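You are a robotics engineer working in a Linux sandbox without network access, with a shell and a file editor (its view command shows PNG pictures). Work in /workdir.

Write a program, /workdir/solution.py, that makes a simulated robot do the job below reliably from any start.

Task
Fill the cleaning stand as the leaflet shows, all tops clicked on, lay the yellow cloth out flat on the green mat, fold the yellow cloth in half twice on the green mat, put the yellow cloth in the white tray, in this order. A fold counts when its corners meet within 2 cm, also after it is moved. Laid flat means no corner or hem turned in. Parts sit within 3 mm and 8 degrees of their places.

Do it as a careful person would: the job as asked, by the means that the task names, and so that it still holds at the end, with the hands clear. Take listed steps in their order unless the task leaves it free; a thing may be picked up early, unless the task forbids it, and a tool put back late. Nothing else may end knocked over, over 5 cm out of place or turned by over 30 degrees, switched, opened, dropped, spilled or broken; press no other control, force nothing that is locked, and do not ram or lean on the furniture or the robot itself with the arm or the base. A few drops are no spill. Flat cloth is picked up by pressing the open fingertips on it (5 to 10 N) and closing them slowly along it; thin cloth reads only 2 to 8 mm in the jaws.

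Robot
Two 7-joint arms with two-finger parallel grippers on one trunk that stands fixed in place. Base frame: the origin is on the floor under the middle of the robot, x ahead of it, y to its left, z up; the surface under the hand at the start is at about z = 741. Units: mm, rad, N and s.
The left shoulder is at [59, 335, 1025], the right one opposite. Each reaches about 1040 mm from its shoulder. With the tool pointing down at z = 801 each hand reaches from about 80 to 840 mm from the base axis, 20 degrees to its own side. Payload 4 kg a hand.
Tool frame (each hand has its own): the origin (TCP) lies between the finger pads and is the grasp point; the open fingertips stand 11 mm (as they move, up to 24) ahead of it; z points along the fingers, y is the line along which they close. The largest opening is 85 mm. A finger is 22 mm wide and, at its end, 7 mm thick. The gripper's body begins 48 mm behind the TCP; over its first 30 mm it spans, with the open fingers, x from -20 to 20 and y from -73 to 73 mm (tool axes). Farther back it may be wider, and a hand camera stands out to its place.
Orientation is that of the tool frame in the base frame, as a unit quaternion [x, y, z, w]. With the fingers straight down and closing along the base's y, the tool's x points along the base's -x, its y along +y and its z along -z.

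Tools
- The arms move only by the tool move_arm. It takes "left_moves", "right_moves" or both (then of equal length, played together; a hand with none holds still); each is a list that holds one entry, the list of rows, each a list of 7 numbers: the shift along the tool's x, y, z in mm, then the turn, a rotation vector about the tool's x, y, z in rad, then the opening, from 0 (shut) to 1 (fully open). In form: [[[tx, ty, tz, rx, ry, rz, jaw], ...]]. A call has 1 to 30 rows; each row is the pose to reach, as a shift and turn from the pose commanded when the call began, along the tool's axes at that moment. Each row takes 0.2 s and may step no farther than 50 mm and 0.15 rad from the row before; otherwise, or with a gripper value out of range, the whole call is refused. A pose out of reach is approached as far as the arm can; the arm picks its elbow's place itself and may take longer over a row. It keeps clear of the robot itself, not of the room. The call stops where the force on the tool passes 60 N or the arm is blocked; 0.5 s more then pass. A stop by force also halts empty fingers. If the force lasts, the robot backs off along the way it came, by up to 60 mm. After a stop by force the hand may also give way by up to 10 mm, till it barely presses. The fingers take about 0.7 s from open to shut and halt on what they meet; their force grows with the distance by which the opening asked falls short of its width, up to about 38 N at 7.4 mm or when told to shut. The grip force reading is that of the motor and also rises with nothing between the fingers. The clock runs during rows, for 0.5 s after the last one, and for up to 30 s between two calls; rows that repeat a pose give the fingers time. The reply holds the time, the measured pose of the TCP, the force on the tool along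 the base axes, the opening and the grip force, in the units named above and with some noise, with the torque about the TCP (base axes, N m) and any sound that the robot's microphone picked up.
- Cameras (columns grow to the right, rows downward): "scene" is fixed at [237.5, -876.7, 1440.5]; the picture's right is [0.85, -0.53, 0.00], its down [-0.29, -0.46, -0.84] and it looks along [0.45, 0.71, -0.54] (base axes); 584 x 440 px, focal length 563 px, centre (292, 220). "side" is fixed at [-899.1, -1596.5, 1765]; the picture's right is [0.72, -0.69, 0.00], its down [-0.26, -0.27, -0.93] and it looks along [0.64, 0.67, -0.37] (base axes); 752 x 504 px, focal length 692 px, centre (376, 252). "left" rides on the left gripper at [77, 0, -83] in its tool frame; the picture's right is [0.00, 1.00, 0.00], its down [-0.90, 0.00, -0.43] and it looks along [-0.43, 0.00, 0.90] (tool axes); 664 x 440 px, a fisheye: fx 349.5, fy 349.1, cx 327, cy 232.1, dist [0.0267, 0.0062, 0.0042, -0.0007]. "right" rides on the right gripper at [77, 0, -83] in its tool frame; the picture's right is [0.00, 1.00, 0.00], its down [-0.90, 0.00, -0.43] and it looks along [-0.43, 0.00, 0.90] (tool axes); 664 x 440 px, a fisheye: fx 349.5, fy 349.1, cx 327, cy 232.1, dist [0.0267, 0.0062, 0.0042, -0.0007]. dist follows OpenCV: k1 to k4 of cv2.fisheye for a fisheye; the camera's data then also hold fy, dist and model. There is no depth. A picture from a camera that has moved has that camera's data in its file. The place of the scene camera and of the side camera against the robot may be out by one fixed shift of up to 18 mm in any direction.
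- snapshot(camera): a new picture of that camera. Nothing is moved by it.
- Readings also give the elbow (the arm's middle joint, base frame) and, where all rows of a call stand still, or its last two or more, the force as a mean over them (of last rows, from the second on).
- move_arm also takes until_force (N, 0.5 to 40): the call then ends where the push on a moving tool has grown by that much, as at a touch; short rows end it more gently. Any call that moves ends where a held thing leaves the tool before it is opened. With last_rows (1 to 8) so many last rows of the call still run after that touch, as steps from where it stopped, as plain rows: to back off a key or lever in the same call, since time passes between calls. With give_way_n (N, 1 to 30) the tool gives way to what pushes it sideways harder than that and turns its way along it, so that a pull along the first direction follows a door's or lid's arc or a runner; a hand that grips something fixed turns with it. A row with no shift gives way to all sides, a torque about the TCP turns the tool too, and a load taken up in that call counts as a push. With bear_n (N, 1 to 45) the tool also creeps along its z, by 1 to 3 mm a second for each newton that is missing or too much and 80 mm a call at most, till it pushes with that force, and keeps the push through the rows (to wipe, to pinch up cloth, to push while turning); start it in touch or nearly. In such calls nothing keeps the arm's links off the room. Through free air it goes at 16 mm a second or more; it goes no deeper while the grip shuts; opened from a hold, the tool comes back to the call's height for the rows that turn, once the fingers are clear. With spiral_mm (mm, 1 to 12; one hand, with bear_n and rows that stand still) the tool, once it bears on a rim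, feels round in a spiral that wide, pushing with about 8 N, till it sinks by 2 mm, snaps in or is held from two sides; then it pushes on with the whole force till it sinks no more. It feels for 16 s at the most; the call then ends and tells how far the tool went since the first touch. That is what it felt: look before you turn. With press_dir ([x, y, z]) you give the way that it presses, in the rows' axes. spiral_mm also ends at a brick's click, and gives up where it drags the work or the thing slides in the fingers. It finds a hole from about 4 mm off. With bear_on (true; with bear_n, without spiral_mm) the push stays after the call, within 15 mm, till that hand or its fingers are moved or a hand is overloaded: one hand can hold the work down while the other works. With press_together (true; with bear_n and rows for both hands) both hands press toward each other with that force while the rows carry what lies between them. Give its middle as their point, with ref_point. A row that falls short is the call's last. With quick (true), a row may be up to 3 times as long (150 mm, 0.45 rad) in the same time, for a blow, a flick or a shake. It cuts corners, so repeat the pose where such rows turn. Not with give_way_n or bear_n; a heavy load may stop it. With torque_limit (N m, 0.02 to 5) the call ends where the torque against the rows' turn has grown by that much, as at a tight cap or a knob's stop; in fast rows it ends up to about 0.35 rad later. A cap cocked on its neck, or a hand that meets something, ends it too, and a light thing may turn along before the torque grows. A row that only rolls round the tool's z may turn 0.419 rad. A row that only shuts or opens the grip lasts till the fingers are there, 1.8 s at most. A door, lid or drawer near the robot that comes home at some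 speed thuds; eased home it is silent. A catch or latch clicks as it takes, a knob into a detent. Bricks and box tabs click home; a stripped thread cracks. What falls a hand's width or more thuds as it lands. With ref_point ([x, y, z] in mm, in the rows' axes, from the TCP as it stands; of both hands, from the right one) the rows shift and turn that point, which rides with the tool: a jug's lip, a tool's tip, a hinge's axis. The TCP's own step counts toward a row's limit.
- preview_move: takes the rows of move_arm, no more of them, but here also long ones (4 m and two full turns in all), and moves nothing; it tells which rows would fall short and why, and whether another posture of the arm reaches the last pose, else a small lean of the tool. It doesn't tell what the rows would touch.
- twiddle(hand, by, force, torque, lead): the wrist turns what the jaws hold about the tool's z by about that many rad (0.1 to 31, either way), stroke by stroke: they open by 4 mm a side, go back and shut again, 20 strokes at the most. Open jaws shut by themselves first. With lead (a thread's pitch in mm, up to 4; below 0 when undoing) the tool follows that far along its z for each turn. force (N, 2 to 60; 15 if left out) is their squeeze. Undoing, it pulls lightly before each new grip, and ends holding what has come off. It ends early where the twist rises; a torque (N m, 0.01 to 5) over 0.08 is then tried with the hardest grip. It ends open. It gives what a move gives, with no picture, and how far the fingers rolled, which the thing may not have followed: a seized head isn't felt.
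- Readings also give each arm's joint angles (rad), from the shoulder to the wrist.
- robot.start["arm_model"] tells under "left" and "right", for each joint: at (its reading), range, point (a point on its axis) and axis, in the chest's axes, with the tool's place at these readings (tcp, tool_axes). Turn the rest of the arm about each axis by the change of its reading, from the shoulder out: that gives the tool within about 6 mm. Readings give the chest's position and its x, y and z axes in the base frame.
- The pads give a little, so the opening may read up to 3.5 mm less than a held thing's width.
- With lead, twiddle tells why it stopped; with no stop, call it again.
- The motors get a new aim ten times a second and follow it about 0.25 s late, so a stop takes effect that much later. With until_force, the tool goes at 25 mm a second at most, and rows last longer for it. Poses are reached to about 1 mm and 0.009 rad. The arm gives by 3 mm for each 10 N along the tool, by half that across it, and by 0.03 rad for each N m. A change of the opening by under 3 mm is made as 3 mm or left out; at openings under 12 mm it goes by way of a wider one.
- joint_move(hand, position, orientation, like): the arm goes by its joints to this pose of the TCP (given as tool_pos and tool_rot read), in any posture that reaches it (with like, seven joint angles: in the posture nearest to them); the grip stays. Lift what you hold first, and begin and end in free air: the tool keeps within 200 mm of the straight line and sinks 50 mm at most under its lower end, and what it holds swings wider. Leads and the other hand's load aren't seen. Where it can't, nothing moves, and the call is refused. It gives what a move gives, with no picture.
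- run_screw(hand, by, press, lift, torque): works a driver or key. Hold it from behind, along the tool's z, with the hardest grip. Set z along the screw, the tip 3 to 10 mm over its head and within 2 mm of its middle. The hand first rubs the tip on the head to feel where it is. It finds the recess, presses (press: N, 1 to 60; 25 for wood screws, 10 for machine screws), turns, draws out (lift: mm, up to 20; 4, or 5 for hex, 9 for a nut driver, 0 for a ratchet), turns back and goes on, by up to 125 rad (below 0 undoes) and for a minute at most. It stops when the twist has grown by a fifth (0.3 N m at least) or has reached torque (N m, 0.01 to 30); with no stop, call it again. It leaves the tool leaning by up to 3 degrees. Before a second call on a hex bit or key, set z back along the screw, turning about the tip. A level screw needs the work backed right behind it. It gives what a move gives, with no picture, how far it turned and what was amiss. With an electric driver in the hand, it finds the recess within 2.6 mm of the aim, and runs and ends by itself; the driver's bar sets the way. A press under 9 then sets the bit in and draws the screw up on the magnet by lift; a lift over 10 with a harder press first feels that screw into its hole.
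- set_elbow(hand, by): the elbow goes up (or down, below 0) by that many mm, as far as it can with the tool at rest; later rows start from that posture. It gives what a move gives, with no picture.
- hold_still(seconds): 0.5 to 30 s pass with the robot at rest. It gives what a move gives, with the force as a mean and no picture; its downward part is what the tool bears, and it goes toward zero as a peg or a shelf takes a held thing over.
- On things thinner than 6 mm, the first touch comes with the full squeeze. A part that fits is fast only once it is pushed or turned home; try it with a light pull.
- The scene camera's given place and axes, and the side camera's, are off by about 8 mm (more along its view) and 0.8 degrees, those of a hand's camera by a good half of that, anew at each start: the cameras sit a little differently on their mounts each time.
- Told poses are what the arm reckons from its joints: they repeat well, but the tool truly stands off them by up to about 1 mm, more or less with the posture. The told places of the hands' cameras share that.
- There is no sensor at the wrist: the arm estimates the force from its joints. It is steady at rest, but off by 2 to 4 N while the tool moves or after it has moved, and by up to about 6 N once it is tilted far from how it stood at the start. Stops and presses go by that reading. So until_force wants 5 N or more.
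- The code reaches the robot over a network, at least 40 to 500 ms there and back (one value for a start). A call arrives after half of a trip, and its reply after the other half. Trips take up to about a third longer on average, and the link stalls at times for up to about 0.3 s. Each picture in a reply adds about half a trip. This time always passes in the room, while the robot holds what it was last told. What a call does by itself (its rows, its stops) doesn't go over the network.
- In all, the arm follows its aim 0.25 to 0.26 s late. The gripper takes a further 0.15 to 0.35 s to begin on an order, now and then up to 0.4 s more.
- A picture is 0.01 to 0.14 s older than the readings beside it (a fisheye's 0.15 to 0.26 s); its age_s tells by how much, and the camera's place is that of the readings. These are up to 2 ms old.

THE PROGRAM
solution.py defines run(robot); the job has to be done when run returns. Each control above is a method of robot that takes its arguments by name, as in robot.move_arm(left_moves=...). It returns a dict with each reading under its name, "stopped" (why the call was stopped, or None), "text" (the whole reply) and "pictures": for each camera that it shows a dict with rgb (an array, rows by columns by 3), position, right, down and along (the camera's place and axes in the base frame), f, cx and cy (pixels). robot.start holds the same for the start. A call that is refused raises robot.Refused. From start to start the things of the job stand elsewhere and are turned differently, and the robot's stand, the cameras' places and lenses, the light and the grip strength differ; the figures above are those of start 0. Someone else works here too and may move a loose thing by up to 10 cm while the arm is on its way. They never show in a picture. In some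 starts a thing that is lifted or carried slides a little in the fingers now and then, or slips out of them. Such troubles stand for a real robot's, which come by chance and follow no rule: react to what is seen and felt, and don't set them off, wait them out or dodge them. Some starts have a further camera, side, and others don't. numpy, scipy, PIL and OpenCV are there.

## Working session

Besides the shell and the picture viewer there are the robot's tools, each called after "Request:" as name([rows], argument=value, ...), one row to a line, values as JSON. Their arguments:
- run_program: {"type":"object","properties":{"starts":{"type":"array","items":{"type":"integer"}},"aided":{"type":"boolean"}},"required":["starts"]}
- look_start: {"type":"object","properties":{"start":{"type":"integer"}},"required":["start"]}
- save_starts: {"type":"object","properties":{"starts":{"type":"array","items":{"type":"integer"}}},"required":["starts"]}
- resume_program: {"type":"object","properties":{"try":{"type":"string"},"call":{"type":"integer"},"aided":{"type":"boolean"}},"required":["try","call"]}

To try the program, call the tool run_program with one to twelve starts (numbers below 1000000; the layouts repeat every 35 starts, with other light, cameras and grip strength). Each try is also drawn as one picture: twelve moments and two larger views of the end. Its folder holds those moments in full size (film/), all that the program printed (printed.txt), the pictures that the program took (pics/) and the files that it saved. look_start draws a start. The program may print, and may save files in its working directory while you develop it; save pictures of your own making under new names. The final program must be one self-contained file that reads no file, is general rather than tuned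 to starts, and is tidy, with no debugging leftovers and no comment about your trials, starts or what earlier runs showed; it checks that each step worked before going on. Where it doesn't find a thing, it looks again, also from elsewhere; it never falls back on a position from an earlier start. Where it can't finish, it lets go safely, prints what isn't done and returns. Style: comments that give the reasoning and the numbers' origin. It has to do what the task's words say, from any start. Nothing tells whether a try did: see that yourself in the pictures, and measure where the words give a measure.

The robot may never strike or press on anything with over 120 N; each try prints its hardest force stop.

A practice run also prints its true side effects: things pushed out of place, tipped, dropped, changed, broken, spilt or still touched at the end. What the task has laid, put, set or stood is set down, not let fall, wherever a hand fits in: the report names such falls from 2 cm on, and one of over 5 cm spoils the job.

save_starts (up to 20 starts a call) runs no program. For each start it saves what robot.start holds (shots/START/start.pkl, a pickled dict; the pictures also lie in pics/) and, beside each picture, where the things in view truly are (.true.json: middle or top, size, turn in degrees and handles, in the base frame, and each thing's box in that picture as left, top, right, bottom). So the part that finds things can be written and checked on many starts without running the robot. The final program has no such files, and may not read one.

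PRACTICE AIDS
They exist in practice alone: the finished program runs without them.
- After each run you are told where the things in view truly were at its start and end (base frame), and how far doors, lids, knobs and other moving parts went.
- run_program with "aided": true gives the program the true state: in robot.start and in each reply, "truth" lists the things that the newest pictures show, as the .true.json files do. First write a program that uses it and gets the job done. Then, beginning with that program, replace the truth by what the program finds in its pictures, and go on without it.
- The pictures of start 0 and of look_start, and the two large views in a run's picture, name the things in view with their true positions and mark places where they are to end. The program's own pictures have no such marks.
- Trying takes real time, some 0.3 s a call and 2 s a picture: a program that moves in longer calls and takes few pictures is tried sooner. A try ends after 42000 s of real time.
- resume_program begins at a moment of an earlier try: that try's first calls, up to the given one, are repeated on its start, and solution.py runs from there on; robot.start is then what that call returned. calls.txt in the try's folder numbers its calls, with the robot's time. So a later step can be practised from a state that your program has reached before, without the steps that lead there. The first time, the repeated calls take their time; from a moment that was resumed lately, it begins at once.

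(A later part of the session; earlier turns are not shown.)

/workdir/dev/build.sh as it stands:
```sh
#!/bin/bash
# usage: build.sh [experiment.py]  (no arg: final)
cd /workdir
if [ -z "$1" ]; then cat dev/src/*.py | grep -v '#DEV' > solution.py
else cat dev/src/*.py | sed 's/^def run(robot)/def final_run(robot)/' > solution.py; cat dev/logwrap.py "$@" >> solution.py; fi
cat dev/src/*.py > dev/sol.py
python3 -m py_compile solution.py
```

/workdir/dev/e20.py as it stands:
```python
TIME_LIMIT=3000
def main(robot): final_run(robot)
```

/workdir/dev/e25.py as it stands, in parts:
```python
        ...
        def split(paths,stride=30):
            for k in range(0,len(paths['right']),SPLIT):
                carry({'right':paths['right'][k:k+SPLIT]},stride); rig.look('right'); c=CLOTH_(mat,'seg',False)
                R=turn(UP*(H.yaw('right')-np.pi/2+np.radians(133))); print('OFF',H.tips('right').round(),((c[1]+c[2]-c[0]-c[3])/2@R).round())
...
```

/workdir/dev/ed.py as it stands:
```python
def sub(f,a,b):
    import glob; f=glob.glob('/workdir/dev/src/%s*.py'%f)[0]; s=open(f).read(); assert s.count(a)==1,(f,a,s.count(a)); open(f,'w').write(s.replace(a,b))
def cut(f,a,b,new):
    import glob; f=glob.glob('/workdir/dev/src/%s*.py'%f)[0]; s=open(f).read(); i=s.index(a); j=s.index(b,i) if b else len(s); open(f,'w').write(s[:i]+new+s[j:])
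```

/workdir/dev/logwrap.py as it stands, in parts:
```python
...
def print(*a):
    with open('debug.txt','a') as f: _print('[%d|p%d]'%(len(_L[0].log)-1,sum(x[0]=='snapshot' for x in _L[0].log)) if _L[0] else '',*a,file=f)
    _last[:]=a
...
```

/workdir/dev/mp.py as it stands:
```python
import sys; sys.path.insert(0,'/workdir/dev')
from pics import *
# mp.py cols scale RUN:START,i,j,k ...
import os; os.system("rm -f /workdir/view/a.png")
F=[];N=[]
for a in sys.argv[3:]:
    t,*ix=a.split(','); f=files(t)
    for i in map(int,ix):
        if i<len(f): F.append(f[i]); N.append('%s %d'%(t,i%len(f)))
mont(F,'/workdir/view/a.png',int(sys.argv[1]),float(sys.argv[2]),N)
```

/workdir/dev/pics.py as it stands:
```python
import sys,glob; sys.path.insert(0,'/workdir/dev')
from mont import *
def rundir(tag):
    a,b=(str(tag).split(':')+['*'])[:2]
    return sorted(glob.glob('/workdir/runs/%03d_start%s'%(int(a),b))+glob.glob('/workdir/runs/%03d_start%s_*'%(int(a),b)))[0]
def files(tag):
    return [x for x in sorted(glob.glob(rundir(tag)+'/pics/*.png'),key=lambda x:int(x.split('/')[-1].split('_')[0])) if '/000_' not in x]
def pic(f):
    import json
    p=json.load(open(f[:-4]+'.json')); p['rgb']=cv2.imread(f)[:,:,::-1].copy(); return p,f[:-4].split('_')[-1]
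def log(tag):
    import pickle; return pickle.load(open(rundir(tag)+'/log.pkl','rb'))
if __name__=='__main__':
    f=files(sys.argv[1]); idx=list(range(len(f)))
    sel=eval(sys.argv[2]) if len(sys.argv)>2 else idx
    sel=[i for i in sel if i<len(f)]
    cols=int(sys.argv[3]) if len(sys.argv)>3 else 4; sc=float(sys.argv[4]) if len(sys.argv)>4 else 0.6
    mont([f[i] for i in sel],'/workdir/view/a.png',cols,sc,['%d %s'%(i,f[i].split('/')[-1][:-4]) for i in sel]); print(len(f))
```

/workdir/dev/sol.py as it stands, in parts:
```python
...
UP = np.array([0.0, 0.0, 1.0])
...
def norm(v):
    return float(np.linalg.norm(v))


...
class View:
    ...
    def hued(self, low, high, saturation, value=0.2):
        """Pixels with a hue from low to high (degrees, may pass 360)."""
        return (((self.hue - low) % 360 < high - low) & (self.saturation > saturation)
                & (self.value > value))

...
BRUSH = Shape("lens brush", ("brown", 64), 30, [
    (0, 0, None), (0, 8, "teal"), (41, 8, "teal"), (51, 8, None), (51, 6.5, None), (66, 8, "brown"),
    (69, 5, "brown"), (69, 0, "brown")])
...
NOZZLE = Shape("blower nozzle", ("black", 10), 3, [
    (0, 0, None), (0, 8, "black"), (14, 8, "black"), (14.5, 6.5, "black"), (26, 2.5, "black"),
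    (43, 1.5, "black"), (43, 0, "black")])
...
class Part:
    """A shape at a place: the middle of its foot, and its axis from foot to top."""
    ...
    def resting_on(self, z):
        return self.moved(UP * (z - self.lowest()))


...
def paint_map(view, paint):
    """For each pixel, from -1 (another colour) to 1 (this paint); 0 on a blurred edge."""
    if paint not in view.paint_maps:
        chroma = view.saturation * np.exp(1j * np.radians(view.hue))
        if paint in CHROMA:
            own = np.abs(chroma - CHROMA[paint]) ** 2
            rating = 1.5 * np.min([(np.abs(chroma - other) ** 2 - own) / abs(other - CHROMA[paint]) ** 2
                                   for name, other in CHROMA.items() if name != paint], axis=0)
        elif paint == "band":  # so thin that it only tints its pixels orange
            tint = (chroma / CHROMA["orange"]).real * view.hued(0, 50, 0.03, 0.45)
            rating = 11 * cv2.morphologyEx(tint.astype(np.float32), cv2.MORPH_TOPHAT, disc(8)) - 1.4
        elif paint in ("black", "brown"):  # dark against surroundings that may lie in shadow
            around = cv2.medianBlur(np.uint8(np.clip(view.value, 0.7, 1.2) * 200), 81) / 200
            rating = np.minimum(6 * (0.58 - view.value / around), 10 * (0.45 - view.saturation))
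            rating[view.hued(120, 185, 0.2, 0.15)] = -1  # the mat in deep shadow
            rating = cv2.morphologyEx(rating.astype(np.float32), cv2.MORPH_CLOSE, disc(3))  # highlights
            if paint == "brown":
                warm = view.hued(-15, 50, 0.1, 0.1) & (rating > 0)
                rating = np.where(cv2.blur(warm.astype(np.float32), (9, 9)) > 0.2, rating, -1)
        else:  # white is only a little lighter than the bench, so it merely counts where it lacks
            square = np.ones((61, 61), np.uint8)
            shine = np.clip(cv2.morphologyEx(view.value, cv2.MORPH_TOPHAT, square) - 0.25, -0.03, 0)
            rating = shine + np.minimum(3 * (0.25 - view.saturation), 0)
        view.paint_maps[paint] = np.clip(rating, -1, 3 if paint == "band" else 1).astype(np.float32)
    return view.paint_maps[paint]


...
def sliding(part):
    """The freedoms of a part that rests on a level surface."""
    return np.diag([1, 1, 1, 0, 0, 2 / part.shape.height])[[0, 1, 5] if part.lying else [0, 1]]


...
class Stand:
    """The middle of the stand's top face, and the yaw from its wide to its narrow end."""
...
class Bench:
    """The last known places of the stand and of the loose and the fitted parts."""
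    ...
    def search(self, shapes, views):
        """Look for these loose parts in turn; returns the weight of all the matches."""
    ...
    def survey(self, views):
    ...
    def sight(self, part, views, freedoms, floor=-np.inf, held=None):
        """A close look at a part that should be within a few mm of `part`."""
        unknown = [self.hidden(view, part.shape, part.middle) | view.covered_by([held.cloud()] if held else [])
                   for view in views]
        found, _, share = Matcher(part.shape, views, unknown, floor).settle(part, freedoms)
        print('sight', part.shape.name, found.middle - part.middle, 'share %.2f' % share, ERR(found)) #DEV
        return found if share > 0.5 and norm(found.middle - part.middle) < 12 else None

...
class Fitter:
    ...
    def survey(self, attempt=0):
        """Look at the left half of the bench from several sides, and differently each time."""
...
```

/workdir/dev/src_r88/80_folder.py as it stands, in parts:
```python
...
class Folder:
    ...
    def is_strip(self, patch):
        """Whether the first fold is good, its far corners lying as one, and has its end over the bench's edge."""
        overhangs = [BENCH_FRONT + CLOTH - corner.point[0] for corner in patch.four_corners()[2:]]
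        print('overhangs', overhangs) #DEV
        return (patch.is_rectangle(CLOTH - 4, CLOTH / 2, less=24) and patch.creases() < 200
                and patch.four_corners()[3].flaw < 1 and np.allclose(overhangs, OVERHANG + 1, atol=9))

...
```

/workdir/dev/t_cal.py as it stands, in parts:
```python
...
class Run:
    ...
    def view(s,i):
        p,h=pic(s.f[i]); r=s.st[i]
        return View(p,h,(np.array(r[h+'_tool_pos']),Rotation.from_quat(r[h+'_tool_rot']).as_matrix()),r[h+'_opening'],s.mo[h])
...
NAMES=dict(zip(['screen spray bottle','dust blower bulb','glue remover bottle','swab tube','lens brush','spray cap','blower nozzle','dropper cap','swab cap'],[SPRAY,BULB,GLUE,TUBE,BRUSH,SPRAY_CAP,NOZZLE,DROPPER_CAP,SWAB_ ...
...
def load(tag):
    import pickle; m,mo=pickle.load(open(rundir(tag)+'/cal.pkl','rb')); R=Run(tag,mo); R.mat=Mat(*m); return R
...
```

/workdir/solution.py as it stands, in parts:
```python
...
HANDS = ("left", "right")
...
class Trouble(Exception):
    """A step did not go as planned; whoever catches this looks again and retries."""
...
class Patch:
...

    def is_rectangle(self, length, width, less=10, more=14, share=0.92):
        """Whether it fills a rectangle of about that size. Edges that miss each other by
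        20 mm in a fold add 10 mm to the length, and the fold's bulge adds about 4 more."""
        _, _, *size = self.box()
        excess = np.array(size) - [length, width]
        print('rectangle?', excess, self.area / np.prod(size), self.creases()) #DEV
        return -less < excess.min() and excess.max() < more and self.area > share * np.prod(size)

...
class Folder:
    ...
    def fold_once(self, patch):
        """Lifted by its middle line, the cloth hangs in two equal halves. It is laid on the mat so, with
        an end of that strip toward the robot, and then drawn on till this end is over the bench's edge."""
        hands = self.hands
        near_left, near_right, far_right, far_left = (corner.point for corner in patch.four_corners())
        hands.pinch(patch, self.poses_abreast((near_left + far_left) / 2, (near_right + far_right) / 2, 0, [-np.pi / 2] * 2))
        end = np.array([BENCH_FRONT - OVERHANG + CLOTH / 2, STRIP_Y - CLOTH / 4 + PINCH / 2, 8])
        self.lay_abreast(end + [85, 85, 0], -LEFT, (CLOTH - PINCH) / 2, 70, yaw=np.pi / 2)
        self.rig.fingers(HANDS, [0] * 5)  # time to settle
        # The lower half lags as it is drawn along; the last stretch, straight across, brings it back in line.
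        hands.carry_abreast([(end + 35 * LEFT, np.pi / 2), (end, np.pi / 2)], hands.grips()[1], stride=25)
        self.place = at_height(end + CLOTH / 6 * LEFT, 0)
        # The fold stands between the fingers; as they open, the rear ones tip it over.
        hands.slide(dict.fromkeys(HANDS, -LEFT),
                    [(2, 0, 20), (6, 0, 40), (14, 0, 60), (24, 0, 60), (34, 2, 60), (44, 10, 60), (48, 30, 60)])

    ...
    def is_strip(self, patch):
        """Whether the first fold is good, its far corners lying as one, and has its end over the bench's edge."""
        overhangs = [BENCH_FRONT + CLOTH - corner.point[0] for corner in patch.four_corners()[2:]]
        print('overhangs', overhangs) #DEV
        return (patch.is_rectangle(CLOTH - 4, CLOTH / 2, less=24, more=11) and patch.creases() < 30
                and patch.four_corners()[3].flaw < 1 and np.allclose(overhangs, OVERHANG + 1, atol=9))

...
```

View /workdir/view/a.png

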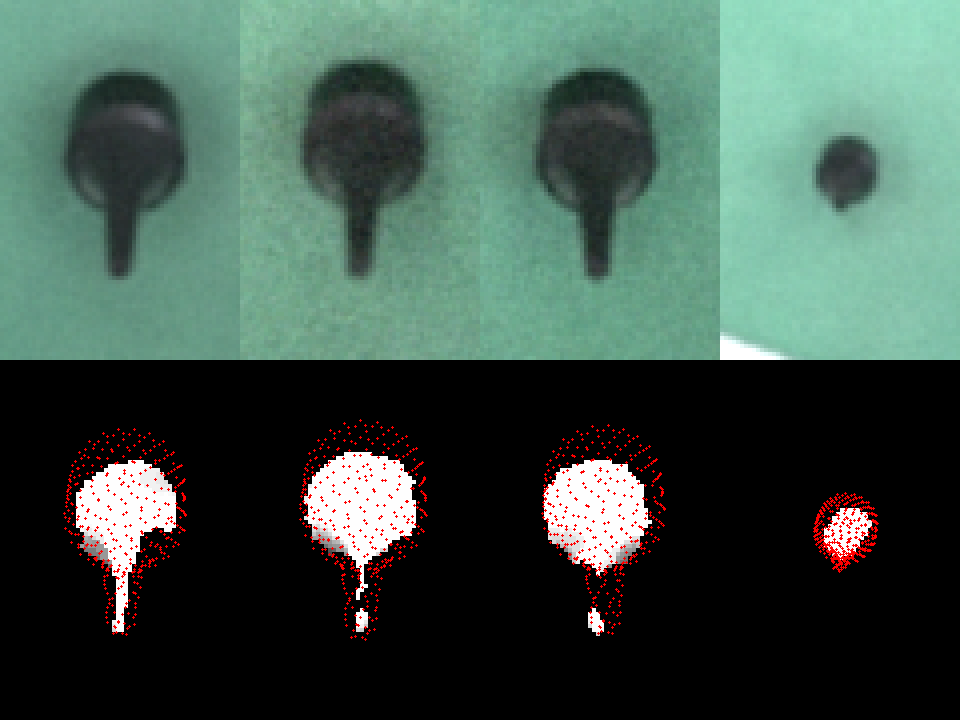

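```bash
cd /workdir && python3 - <<'E'
import sys; sys.path.insert(0,'dev')
from ed import *
sub('45','view.hued(120, 185, 0.2, 0.15)] = -1  # the mat in deep shadow','view.hued(120, 185, 0.2, 0.34)] = -1  # the mat in shadow; black that mirrors it is darker still')
E
dev/build.sh dev/e20.py; cd dev; cat > t_n3.py <<'E'
from t_cal import *
import re,io,contextlib
for run in sys.argv[1:]:
  for d in sorted(glob.glob('/workdir/runs/%03d_start*'%int(run))):
    r,s=re.findall(r'(\d+)_start(\d+)',d)[0]; tag='%d:%s'%(int(r),s); R=load(tag); D=open(d+'/debug.txt').read().split('\n'); out=[]
    P=lambda l:int(re.match(r'\[\d+\|p(\d+)',l)[1])
    for k,l in enumerate(D):
        if 'sight blower nozzle' in l and 'grip plan' in D[k-1] and 'share 0.00' not in l:
            i=P(l)-1; t=R.tr[i]['blower nozzle']; st=R.tr[i]['cleaning stand']; B=Bench(R.mat); B.stand=Stand(np.array(st['centre'])+14*UP,np.radians(st['yaw']))
            if t['tilt']>45: continue
            p=Part(NOZZLE,np.array(t['centre'])+[1,1,0]).resting_on(R.mat.z); B.loose[NOZZLE]=p
            f=io.StringIO()
            with contextlib.redirect_stdout(f): q=B.sight(p,[R.view(i)],sliding(p))
            out.append('up %s>%s e %s > %s'%(l.split('share ')[1][:4],f.getvalue().split('share')[1].strip(),re.search(r'ERR (\[.*?\])',l)[1],q and (q.middle-t['centre'])[:2].round(1)))
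        if 'search blower nozzle' in l:
            n=4 if P(l)<20 else 6; V=[R.view(i) for i in range(P(l)-n,P(l))]; B=Bench(R.mat); t=R.tr[P(l)-1]
            B.fitted={sh for nm,sh in NAMES.items() if any('] ===== '+sh.name in x for x in D[:k])}
            last=[x for x in D[:k] if '=====' in x]
            B.fitted={sh for sh in B.fitted if sh.name not in last[-1]}
            f=io.StringIO()
            with contextlib.redirect_stdout(f): B.survey(V)
            q=B.loose.get(NOZZLE); b=B.loose.get(BRUSH)
            out.append('| S %s>%s e%.1f b%s'%(l.split('share ')[1][:4],f.getvalue().split('nozzle share ')[1][:4],norm(q.middle-t['blower nozzle']['centre']) if q else -1,b and '%.1f'%norm(b.middle-t['lens brush']['centre'])))
    sys.stdout.write(tag+' '+' '.join(out)+'\n'); sys.stdout.flush()
E
(python3 t_n3.py 89 > /tmp/n89 & python3 t_n3.py 90 > /tmp/n90; wait); cat /tmp/n89 /tmp/n90
```

```text
89:140 | S 0.80>0.80 e0.2 b0.6 up 0.57>0.81 e [-1.  -1.3  0.4] > [-1.  -1.2]
89:141 | S 0.77>0.77 e0.3 b1.5 | S 0.79>0.79 e0.4 bNone up 0.58>0.81 e [ 0.3 -0.6  0.2] > [ 0.2 -0.4]
89:153 | S 0.79>0.79 e1.1 b1.5 up 0.54>0.80 e [-0.3 -0.1 -0.2] > [-0.2  0. ]
89:155 | S 0.80>0.80 e0.9 b1.8 | S 0.79>0.79 e0.9 b1.8 up 0.62>0.80 e [ 0.2 -1.3  0.6] > [ 0.2 -1.8]
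89:156 | S 0.84>0.84 e1.6 b1.3 | S 0.84>0.84 e1.6 bNone | S 0.65>0.70 e1.4 bNone up 0.60>0.82 e [ 0.   0.3 -0.2] > [ 0.1 -0.2]
89:158 | S 0.82>0.82 e1.3 b1.1 up 0.66>0.84 e [-0.2 -0.9 -0.8] > [-0.1 -1. ]
89:159 | S 0.76>0.76 e1.5 b0.7 | S 0.77>0.77 e1.7 bNone up 0.59>0.76 e [ 0.6 -0.9 -0.5] > [ 0.6 -0.8]
89:160 | S 0.82>0.82 e2.0 b1.4 up 0.56>0.81 e [ 0.7  1.7 -0.9] > [ 0.4 -1.2]
89:164 | S 0.76>0.76 e0.6 b0.9 up 0.48>0.77 e [ 0.  -0.4  0.4] > [ 0.  -0.2] | S 0.44>0.66 e0.5 bNone up 0.54>0.78 e [-0.1 -0.1  0.4] > [ 0.  -0.2]
89:166 | S 0.78>0.78 e1.9 b1.5 up 0.57>0.79 e [-0.  -1.5  0.6] > [ 0.  -1.6]
89:167 | S 0.80>0.80 e0.6 b0.7 up 0.51>0.77 e [ 0.2 -0.8  0.7] > [ 0.  -0.8]
89:168 | S 0.78>0.78 e0.9 b1.1 | S 0.78>0.78 e0.8 b1.0 | S 0.79>0.79 e1.1 bNone up 0.58>0.79 e [-0.4 -0.3  0.2] > [-0.4 -0.6]
90:159 | S 0.75>0.75 e1.3 b0.8 | S 0.77>0.77 e1.3 bNone up 0.56>0.75 e [ 0.  -1.2 -0.5] > [-0.1 -1.2]
90:177 | S 0.78>0.78 e0.8 b0.9 up 0.58>0.80 e [ 0.3 -0.7  0.3] > [ 0.4 -0.6]
90:178 | S 0.83>0.83 e0.7 b0.4 up 0.61>0.81 e [ 0.7 -0.6  0.7] > [ 0.6 -1. ]
90:181 | S 0.84>0.84 e0.9 b0.8 | S 0.84>0.84 e0.7 bNone up 0.60>0.81 e [-0.7 -0.7 -0.1] > [-0.6 -1. ]
90:182 | S 0.79>0.79 e1.2 b0.7 up 0.57>0.79 e [-0.2 -0.6 -0.6] > [-0.2 -0.7]
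90:183 | S 0.80>0.80 e0.8 b0.4 | S 0.80>0.80 e0.8 bNone | S 0.79>0.79 e0.8 bNone | S 0.81>0.81 e0.8 bNone up 0.58>0.79 e [-0.4 -0.1 -0.2] > [-0.4 -0.2]
90:189 | S 0.81>0.81 e0.3 b0.8 up 0.61>0.83 e [-0.1  0.   0.3] > [ 0.  -0.2]
90:192 | S 0.80>0.80 e0.6 b0.9 up 0.54>0.82 e [-0.  -0.8  0.3] > [ 0.1 -0.4]
90:196 | S 0.83>0.83 e0.9 b0.8 | S 0.82>0.82 e0.8 b0.6 | S 0.80>0.80 e0.7 b0.5 | S 0.80>0.80 e0.8 bNone up 0.60>0.77 e [ 0.2 -1.3 -0.2] > [ 0.2 -1.2]
90:198 | S 0.83>0.83 e0.9 b1.2 | S 0.83>0.83 e0.6 bNone up 0.61>0.79 e [-0.3 -1.5  0.4] > [-0.4 -1.7]
90:204 | S 0.77>0.77 e1.2 b1.4 | S 0.77>0.77 e1.2 bNone up 0.56>0.80 e [-0.4 -0.7 -0.2] > [-0.2 -0.8]
90:207 | S 0.77>0.77 e1.3 b0.8 | S 0.76>0.76 e1.3 bNone up 0.57>0.77 e [-0.  -0.9 -0.8] > [ 0.1 -1. ]
```

```bash
cd /workdir/dev && python3 - <<'E'
import pickle,re,glob,numpy as np
for d in sorted(glob.glob('/workdir/runs/08[89]_start*')+glob.glob('/workdir/runs/090_start*')):
    L=pickle.load(open(d+'/log.pkl','rb'))
    for k,(n,kw,r) in enumerate(L):
        if kw.get('bear_n')==7:
            hs=[h for h in ('left','right') if h+'_moves' in kw]
            if max(r[h+'_opening'] for h in hs)>5 or r['stopped']:
                nx=next(x for x in L[k+1:] if x[0]=='move_arm')[2]
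                pv=[x for x in L[:k] if 'time_s' in x[2]][-1][2]
                print(d[-12:],k,len(kw[hs[0]+'_moves'][0]),'dt %.1f'%(r['time_s']-pv['time_s']),[(r[h+'_opening'],r[h+'_gripper_force']) for h in hs],'next',[(nx[h+'_opening'],nx[h+'_gripper_force']) for h in hs],(r['stopped'] or '')[:30])
E
python3 t_strip.py 90 | cut -c1-170; python3 mp.py 4 0.5 90:181,115,116,117,118,119,120 90:207,112,113
```

```text
/088_start74 489 20 dt 10.0 [(6.5, 25.4), (11.2, 22.6)] next [(2.9, 12.2), (11.2, 23.0)] 
/088_start83 436 20 dt 7.7 [(3.3, 36.7), (8.9, 32.2)] next [(3.3, 37.0), (3.6, 13.3)] 
/088_start83 626 20 dt 13.0 [(6.9, 18.1), (5.0, 36.9)] next [(2.0, 36.7), (2.3, 36.8)] 
/088_start83 690 20 dt 5.4 [(9.6, 30.7)] next [(9.6, 29.9)] 
/088_start95 430 20 dt 6.2 [(4.3, 0.1)] next [(45.2, 0.1)] stopped in row 16 (right hand)
/088_start95 491 20 dt 6.2 [(4.0, 0.4)] next [(45.2, 0.0)] stopped in row 16 (right hand)
089_start153 469 20 dt 13.0 [(2.4, 40.9), (9.6, 37.8)] next [(2.4, 41.2), (9.6, 36.4)] 
089_start153 491 20 dt 7.0 [(3.6, 7.3)] next [(2.1, 41.1)] stopped in row 16 (right hand)
089_start153 643 20 dt 5.9 [(3.9, 0.0), (3.6, 0.3)] next [(44.7, 0.0), (3.6, 0.0)] stopped in row 16 (left hand):
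089_start153 670 20 dt 2.8 [(37.5, 0.4), (39.6, 0.6)] next [(45.6, 0.0), (39.6, 0.1)] stopped in row 6 (right hand):
089_start153 739 20 dt 6.5 [(3.9, 0.1), (2.4, 29.0)] next [(45.3, 0.0), (3.3, 1.8)] stopped in row 16 (left hand):
089_start153 766 20 dt 11.4 [(10.5, 29.3), (3.3, 12.9)] next [(10.5, 28.5), (2.7, 13.2)] 
089_start153 1011 20 dt 10.4 [(2.4, 40.7), (6.3, 24.0)] next [(2.4, 41.3), (2.4, 41.5)] 
089_start160 374 20 dt 6.6 [(3.8, 1.2)] next [(2.4, 36.8)] stopped in row 16 (right hand)
089_start160 417 20 dt 2.4 [(37.1, 0.9), (38.8, 0.1)] next [(44.8, 0.1), (38.8, 0.1)] stopped in row 6 (right hand):
089_start168 551 20 dt 6.9 [(4.4, 0.5)] next [(45.5, 0.1)] stopped in row 16 (right hand)
090_start178 418 20 dt 10.6 [(7.7, 18.0), (2.4, 19.2)] next [(2.4, 39.5), (2.4, 19.2)] 
090_start181 504 20 dt 5.6 [(2.3, 39.9), (10.4, 33.0)] next [(2.3, 39.6), (10.0, 33.0)] 
090_start183 495 20 dt 6.5 [(3.6, 2.3)] next [(2.1, 38.1)] stopped in row 16 (right hand)
090_start183 576 20 dt 2.5 [(38.0, 0.3), (33.3, 0.1)] next [(2.3, 15.6), (2.3, 37.6)] stopped in row 6 (right hand):
090_start196 906 20 dt 6.4 [(3.6, 2.8)] next [(2.0, 44.2)] stopped in row 16 (right hand)
090_start207 490 20 dt 5.7 [(2.2, 32.9), (10.0, 37.0)] next [(2.2, 32.7), (9.6, 36.4)] 
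90:182 #99 far [-1  0 -1] near [0 2 6] oh 24/27 [4.63 3.01] 0.97752 cr 0 fl [0.5 0.4 0.2 0.2] OK S4 S2d 3 P['2.4', '2.4']
90:198 #119 far [-1  0 -1] near [-1  0  5] oh 29/27 [0.82 2.15] 0.96838 cr 0 fl [0.8 0.7 0.3 0.3] OK S6 S2d 5 P['2.4', '2.4']
90:181 #169 far [-1  1  1] near [-2  1  1] oh 24/25 [3.55 3.62] 0.97642 cr 0 fl [0.9 0.5 0.3 0.4] OK S7 S2d 5 P['2.3', '2.3']
90:183 #116 far [-1 -1 -1] near [-2  6  2] oh 27/23 [4.29 5.17] 0.96355 cr 0 fl [0.6 1.  0.4 0.3] OK S15 S2d 15 P['2.3', '2.3']
90:198 #115 far [-1  1 -1] near [0 4 7] oh 24/27 [3.45 3.41] 0.97879 cr 0 fl [0.7 0.5 0.3 0.3] OK  P['2.4', '2.4']
90:178 #101 far [-2  0  2] near [-2 -4 -4] oh 22/25 [7.51 2.98] 0.98004 cr 0 fl [0.6 0.4 0.3 0.2] OK S6 S2d 6 P['2.8', '2.4']
90:204 #134 far [-2 -2 -1] near [-1 -3 -1] oh 23/25 [5.21 4.77] 0.97002 cr 0 fl [0.7 0.6 0.3 0.2] OK S11 S2d 9 P['2.4', '2.4']
90:177 #108 far [-3 -1 -1] near [-5  4  4] oh 26/26 [0.27 4.06] 0.97416 cr 0 fl [0.5 0.5 0.3 0.3] OK S8 S2d 6 P['2.3', '2.3']
90:192 #93 far [-2 -4 -1] near [-2  5 -1] oh 22/23 [7.84 4.69] 0.96791 cr 0 fl [0.6 0.4 0.2 0.3] OK S10 S2d 9 P['2.3', '2.3']
90:189 #108 far [-3 -3 -2] near [-6  4  5] oh 23/31 [3.68 4.81] 0.95835 cr 0 fl [1.  0.5 0.3 0.3] OK S19 S2d 15 P['2.4', '2.4']
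90:196 #219 far [-6  0  0] near [ -2 -11 -19] oh 23/24 [6.36 3.24] 0.97681 cr 0 fl [0.5 0.6 0.4 0.5] OK S12 S2d 10 P['2.3', '2.3']
90:207 #167 far [-7  0  0] near [-5 -3 -7] oh 25/21 [6.47 1.95] 0.97120 cr 0 fl [0.9 0.6 0.4 0.5] OK S14 S2d 13 P['2.2', '2.2']
90:196 #185 far [-8  1 -2] near [-5 14 16] oh 26/24 [8.79 2.39] 0.95377 cr 0 fl [0.6 0.9 0.3 0.4] OK S12 S2d 11 P['2.3', '2.3']
90:196 #131 far [-9  1  0] near [ -1 -13 -14] oh 28/25 [5.35 2.36] 0.96696 cr 0 fl [0.6 0.7 0.3 0.5] OK S19 S2d 18 P['2.3', '2.3']
90:207 #115 far [-6 13 -2] near [ -3 -10  -6] oh 25/24 [3.97 0.85] 0.98079 cr 1 fl [0.4 0.4 0.6 1.6] REJ  P['2.2', '10.0']
90:181 #120 far [-8 15 -2] near [ -2  -9 -15] oh 26/28 [7.47 1.2 ] 0.96687 cr 0 fl [0.6 0.5 0.7 1.6] REJ  P['2.3', '10.4']

90:182 S4 S2d 3 off [-2.  0.  3.] beyond [0.   2.38 0.  ] [3.37 6.46] 0.97277144 [0.4 0.3 0.7 0.4]
90:198 S6 S2d 5 off [-1. -4.  4.] beyond [0.   0.01 0.  ] [1.43 6.33] 0.97719192 [0.3 0.5 0.5 0.2]
90:178 S6 S2d 6 off [0. 4. 3.] beyond [0.6  6.87 0.  ] [3.11 6.7 ] 0.97780099 [0.5 0.3 0.7 0.4]
90:181 S7 S2d 5 off [-4.  0.  4.] beyond [0.   1.58 0.  ] [0.3  5.53] 0.97523178 [0.5 0.5 0.3 0.4]
90:177 S8 S2d 6 off [-3.  2.  4.] beyond [0.34 3.45 0.  ] [0.79 4.56] 0.98377265 [0.4 0.4 0.3 0.5]
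90:192 S10 S2d 9 off [-0.  4.  5.] beyond [0.   6.11 0.  ] [2.5  7.44] 0.97170851 [0.5 0.4 0.7 0.3]
90:204 S11 S2d 9 off [-2.  7.  4.] beyond [0.53 7.22 0.  ] [4.5 7.5] 0.9703368526 [0.5 0.3 0.8 0.4]
90:196 S12 S2d 10 off [ 7. -0.  3.] beyond [4.93 2.08 0.  ] [2.25 7.57] 0.96979701 [0.5 0.5 0.7 0.6]
90:196 S12 S2d 11 off [6. 1. 6.] beyond [2.49 6.02 0.  ] [3.77 6.57] 0.97786956 [0.7 0.4 0.8 0.4]
90:207 S14 S2d 13 off [6. 3. 5.] beyond [6.94 2.57 0.  ] [2.55 4.81] 0.96712125 [0.4 0.4 0.7 0.5]
90:183 S15 S2d 15 off [ 8. 10.  3.] beyond [7.23 9.68 0.  ] [ 3.5 10.5] 0.96731313 [0.4 0.3 1.8 0.3]
90:189 S19 S2d 15 off [-8.  6. 10.] beyond [ 0.72 11.53  0.  ] [ 1.95 13.61] 0.954325 [0.5 0.3 1.3 1. ]
90:196 S19 S2d 18 off [ 8. -8.  4.] beyond [1.57 0.   0.  ] [4.15 6.76] 0.96819226 [0.5 0.4 0.4 1.6]
```

View /workdir/view/a.png

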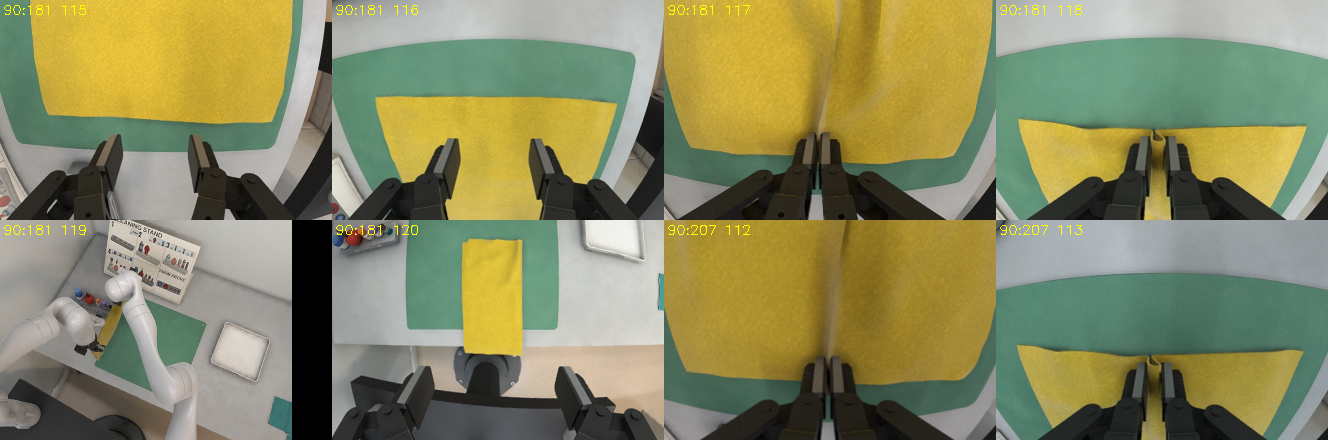

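```bash
cd /workdir && python3 - <<'E'
import sys; sys.path.insert(0,'dev')
from ed import *
sub('80','''0, [-np.pi / 2] * 2))
''','''0, [-np.pi / 2] * 2))
        if max(map(self.rig.opening, HANDS)) > 6:  # a clean pleat reads 2.4 mm
            raise Trouble("the pleat is kinked, so the halves would be unequal")
''')
sub('80','less=24, more=11) and','less=24) and')
sub('70','less=10, more=14, share','less=10, more=11, share')
sub('70','20 mm in a fold add 10 mm to the length','14 mm in a fold add 7 mm to the length')
E
dev/build.sh dev/e20.py; grep -n "kinked" solution.py
```

```text
2207:            raise Trouble("the pleat is kinked, so the halves would be unequal")
```

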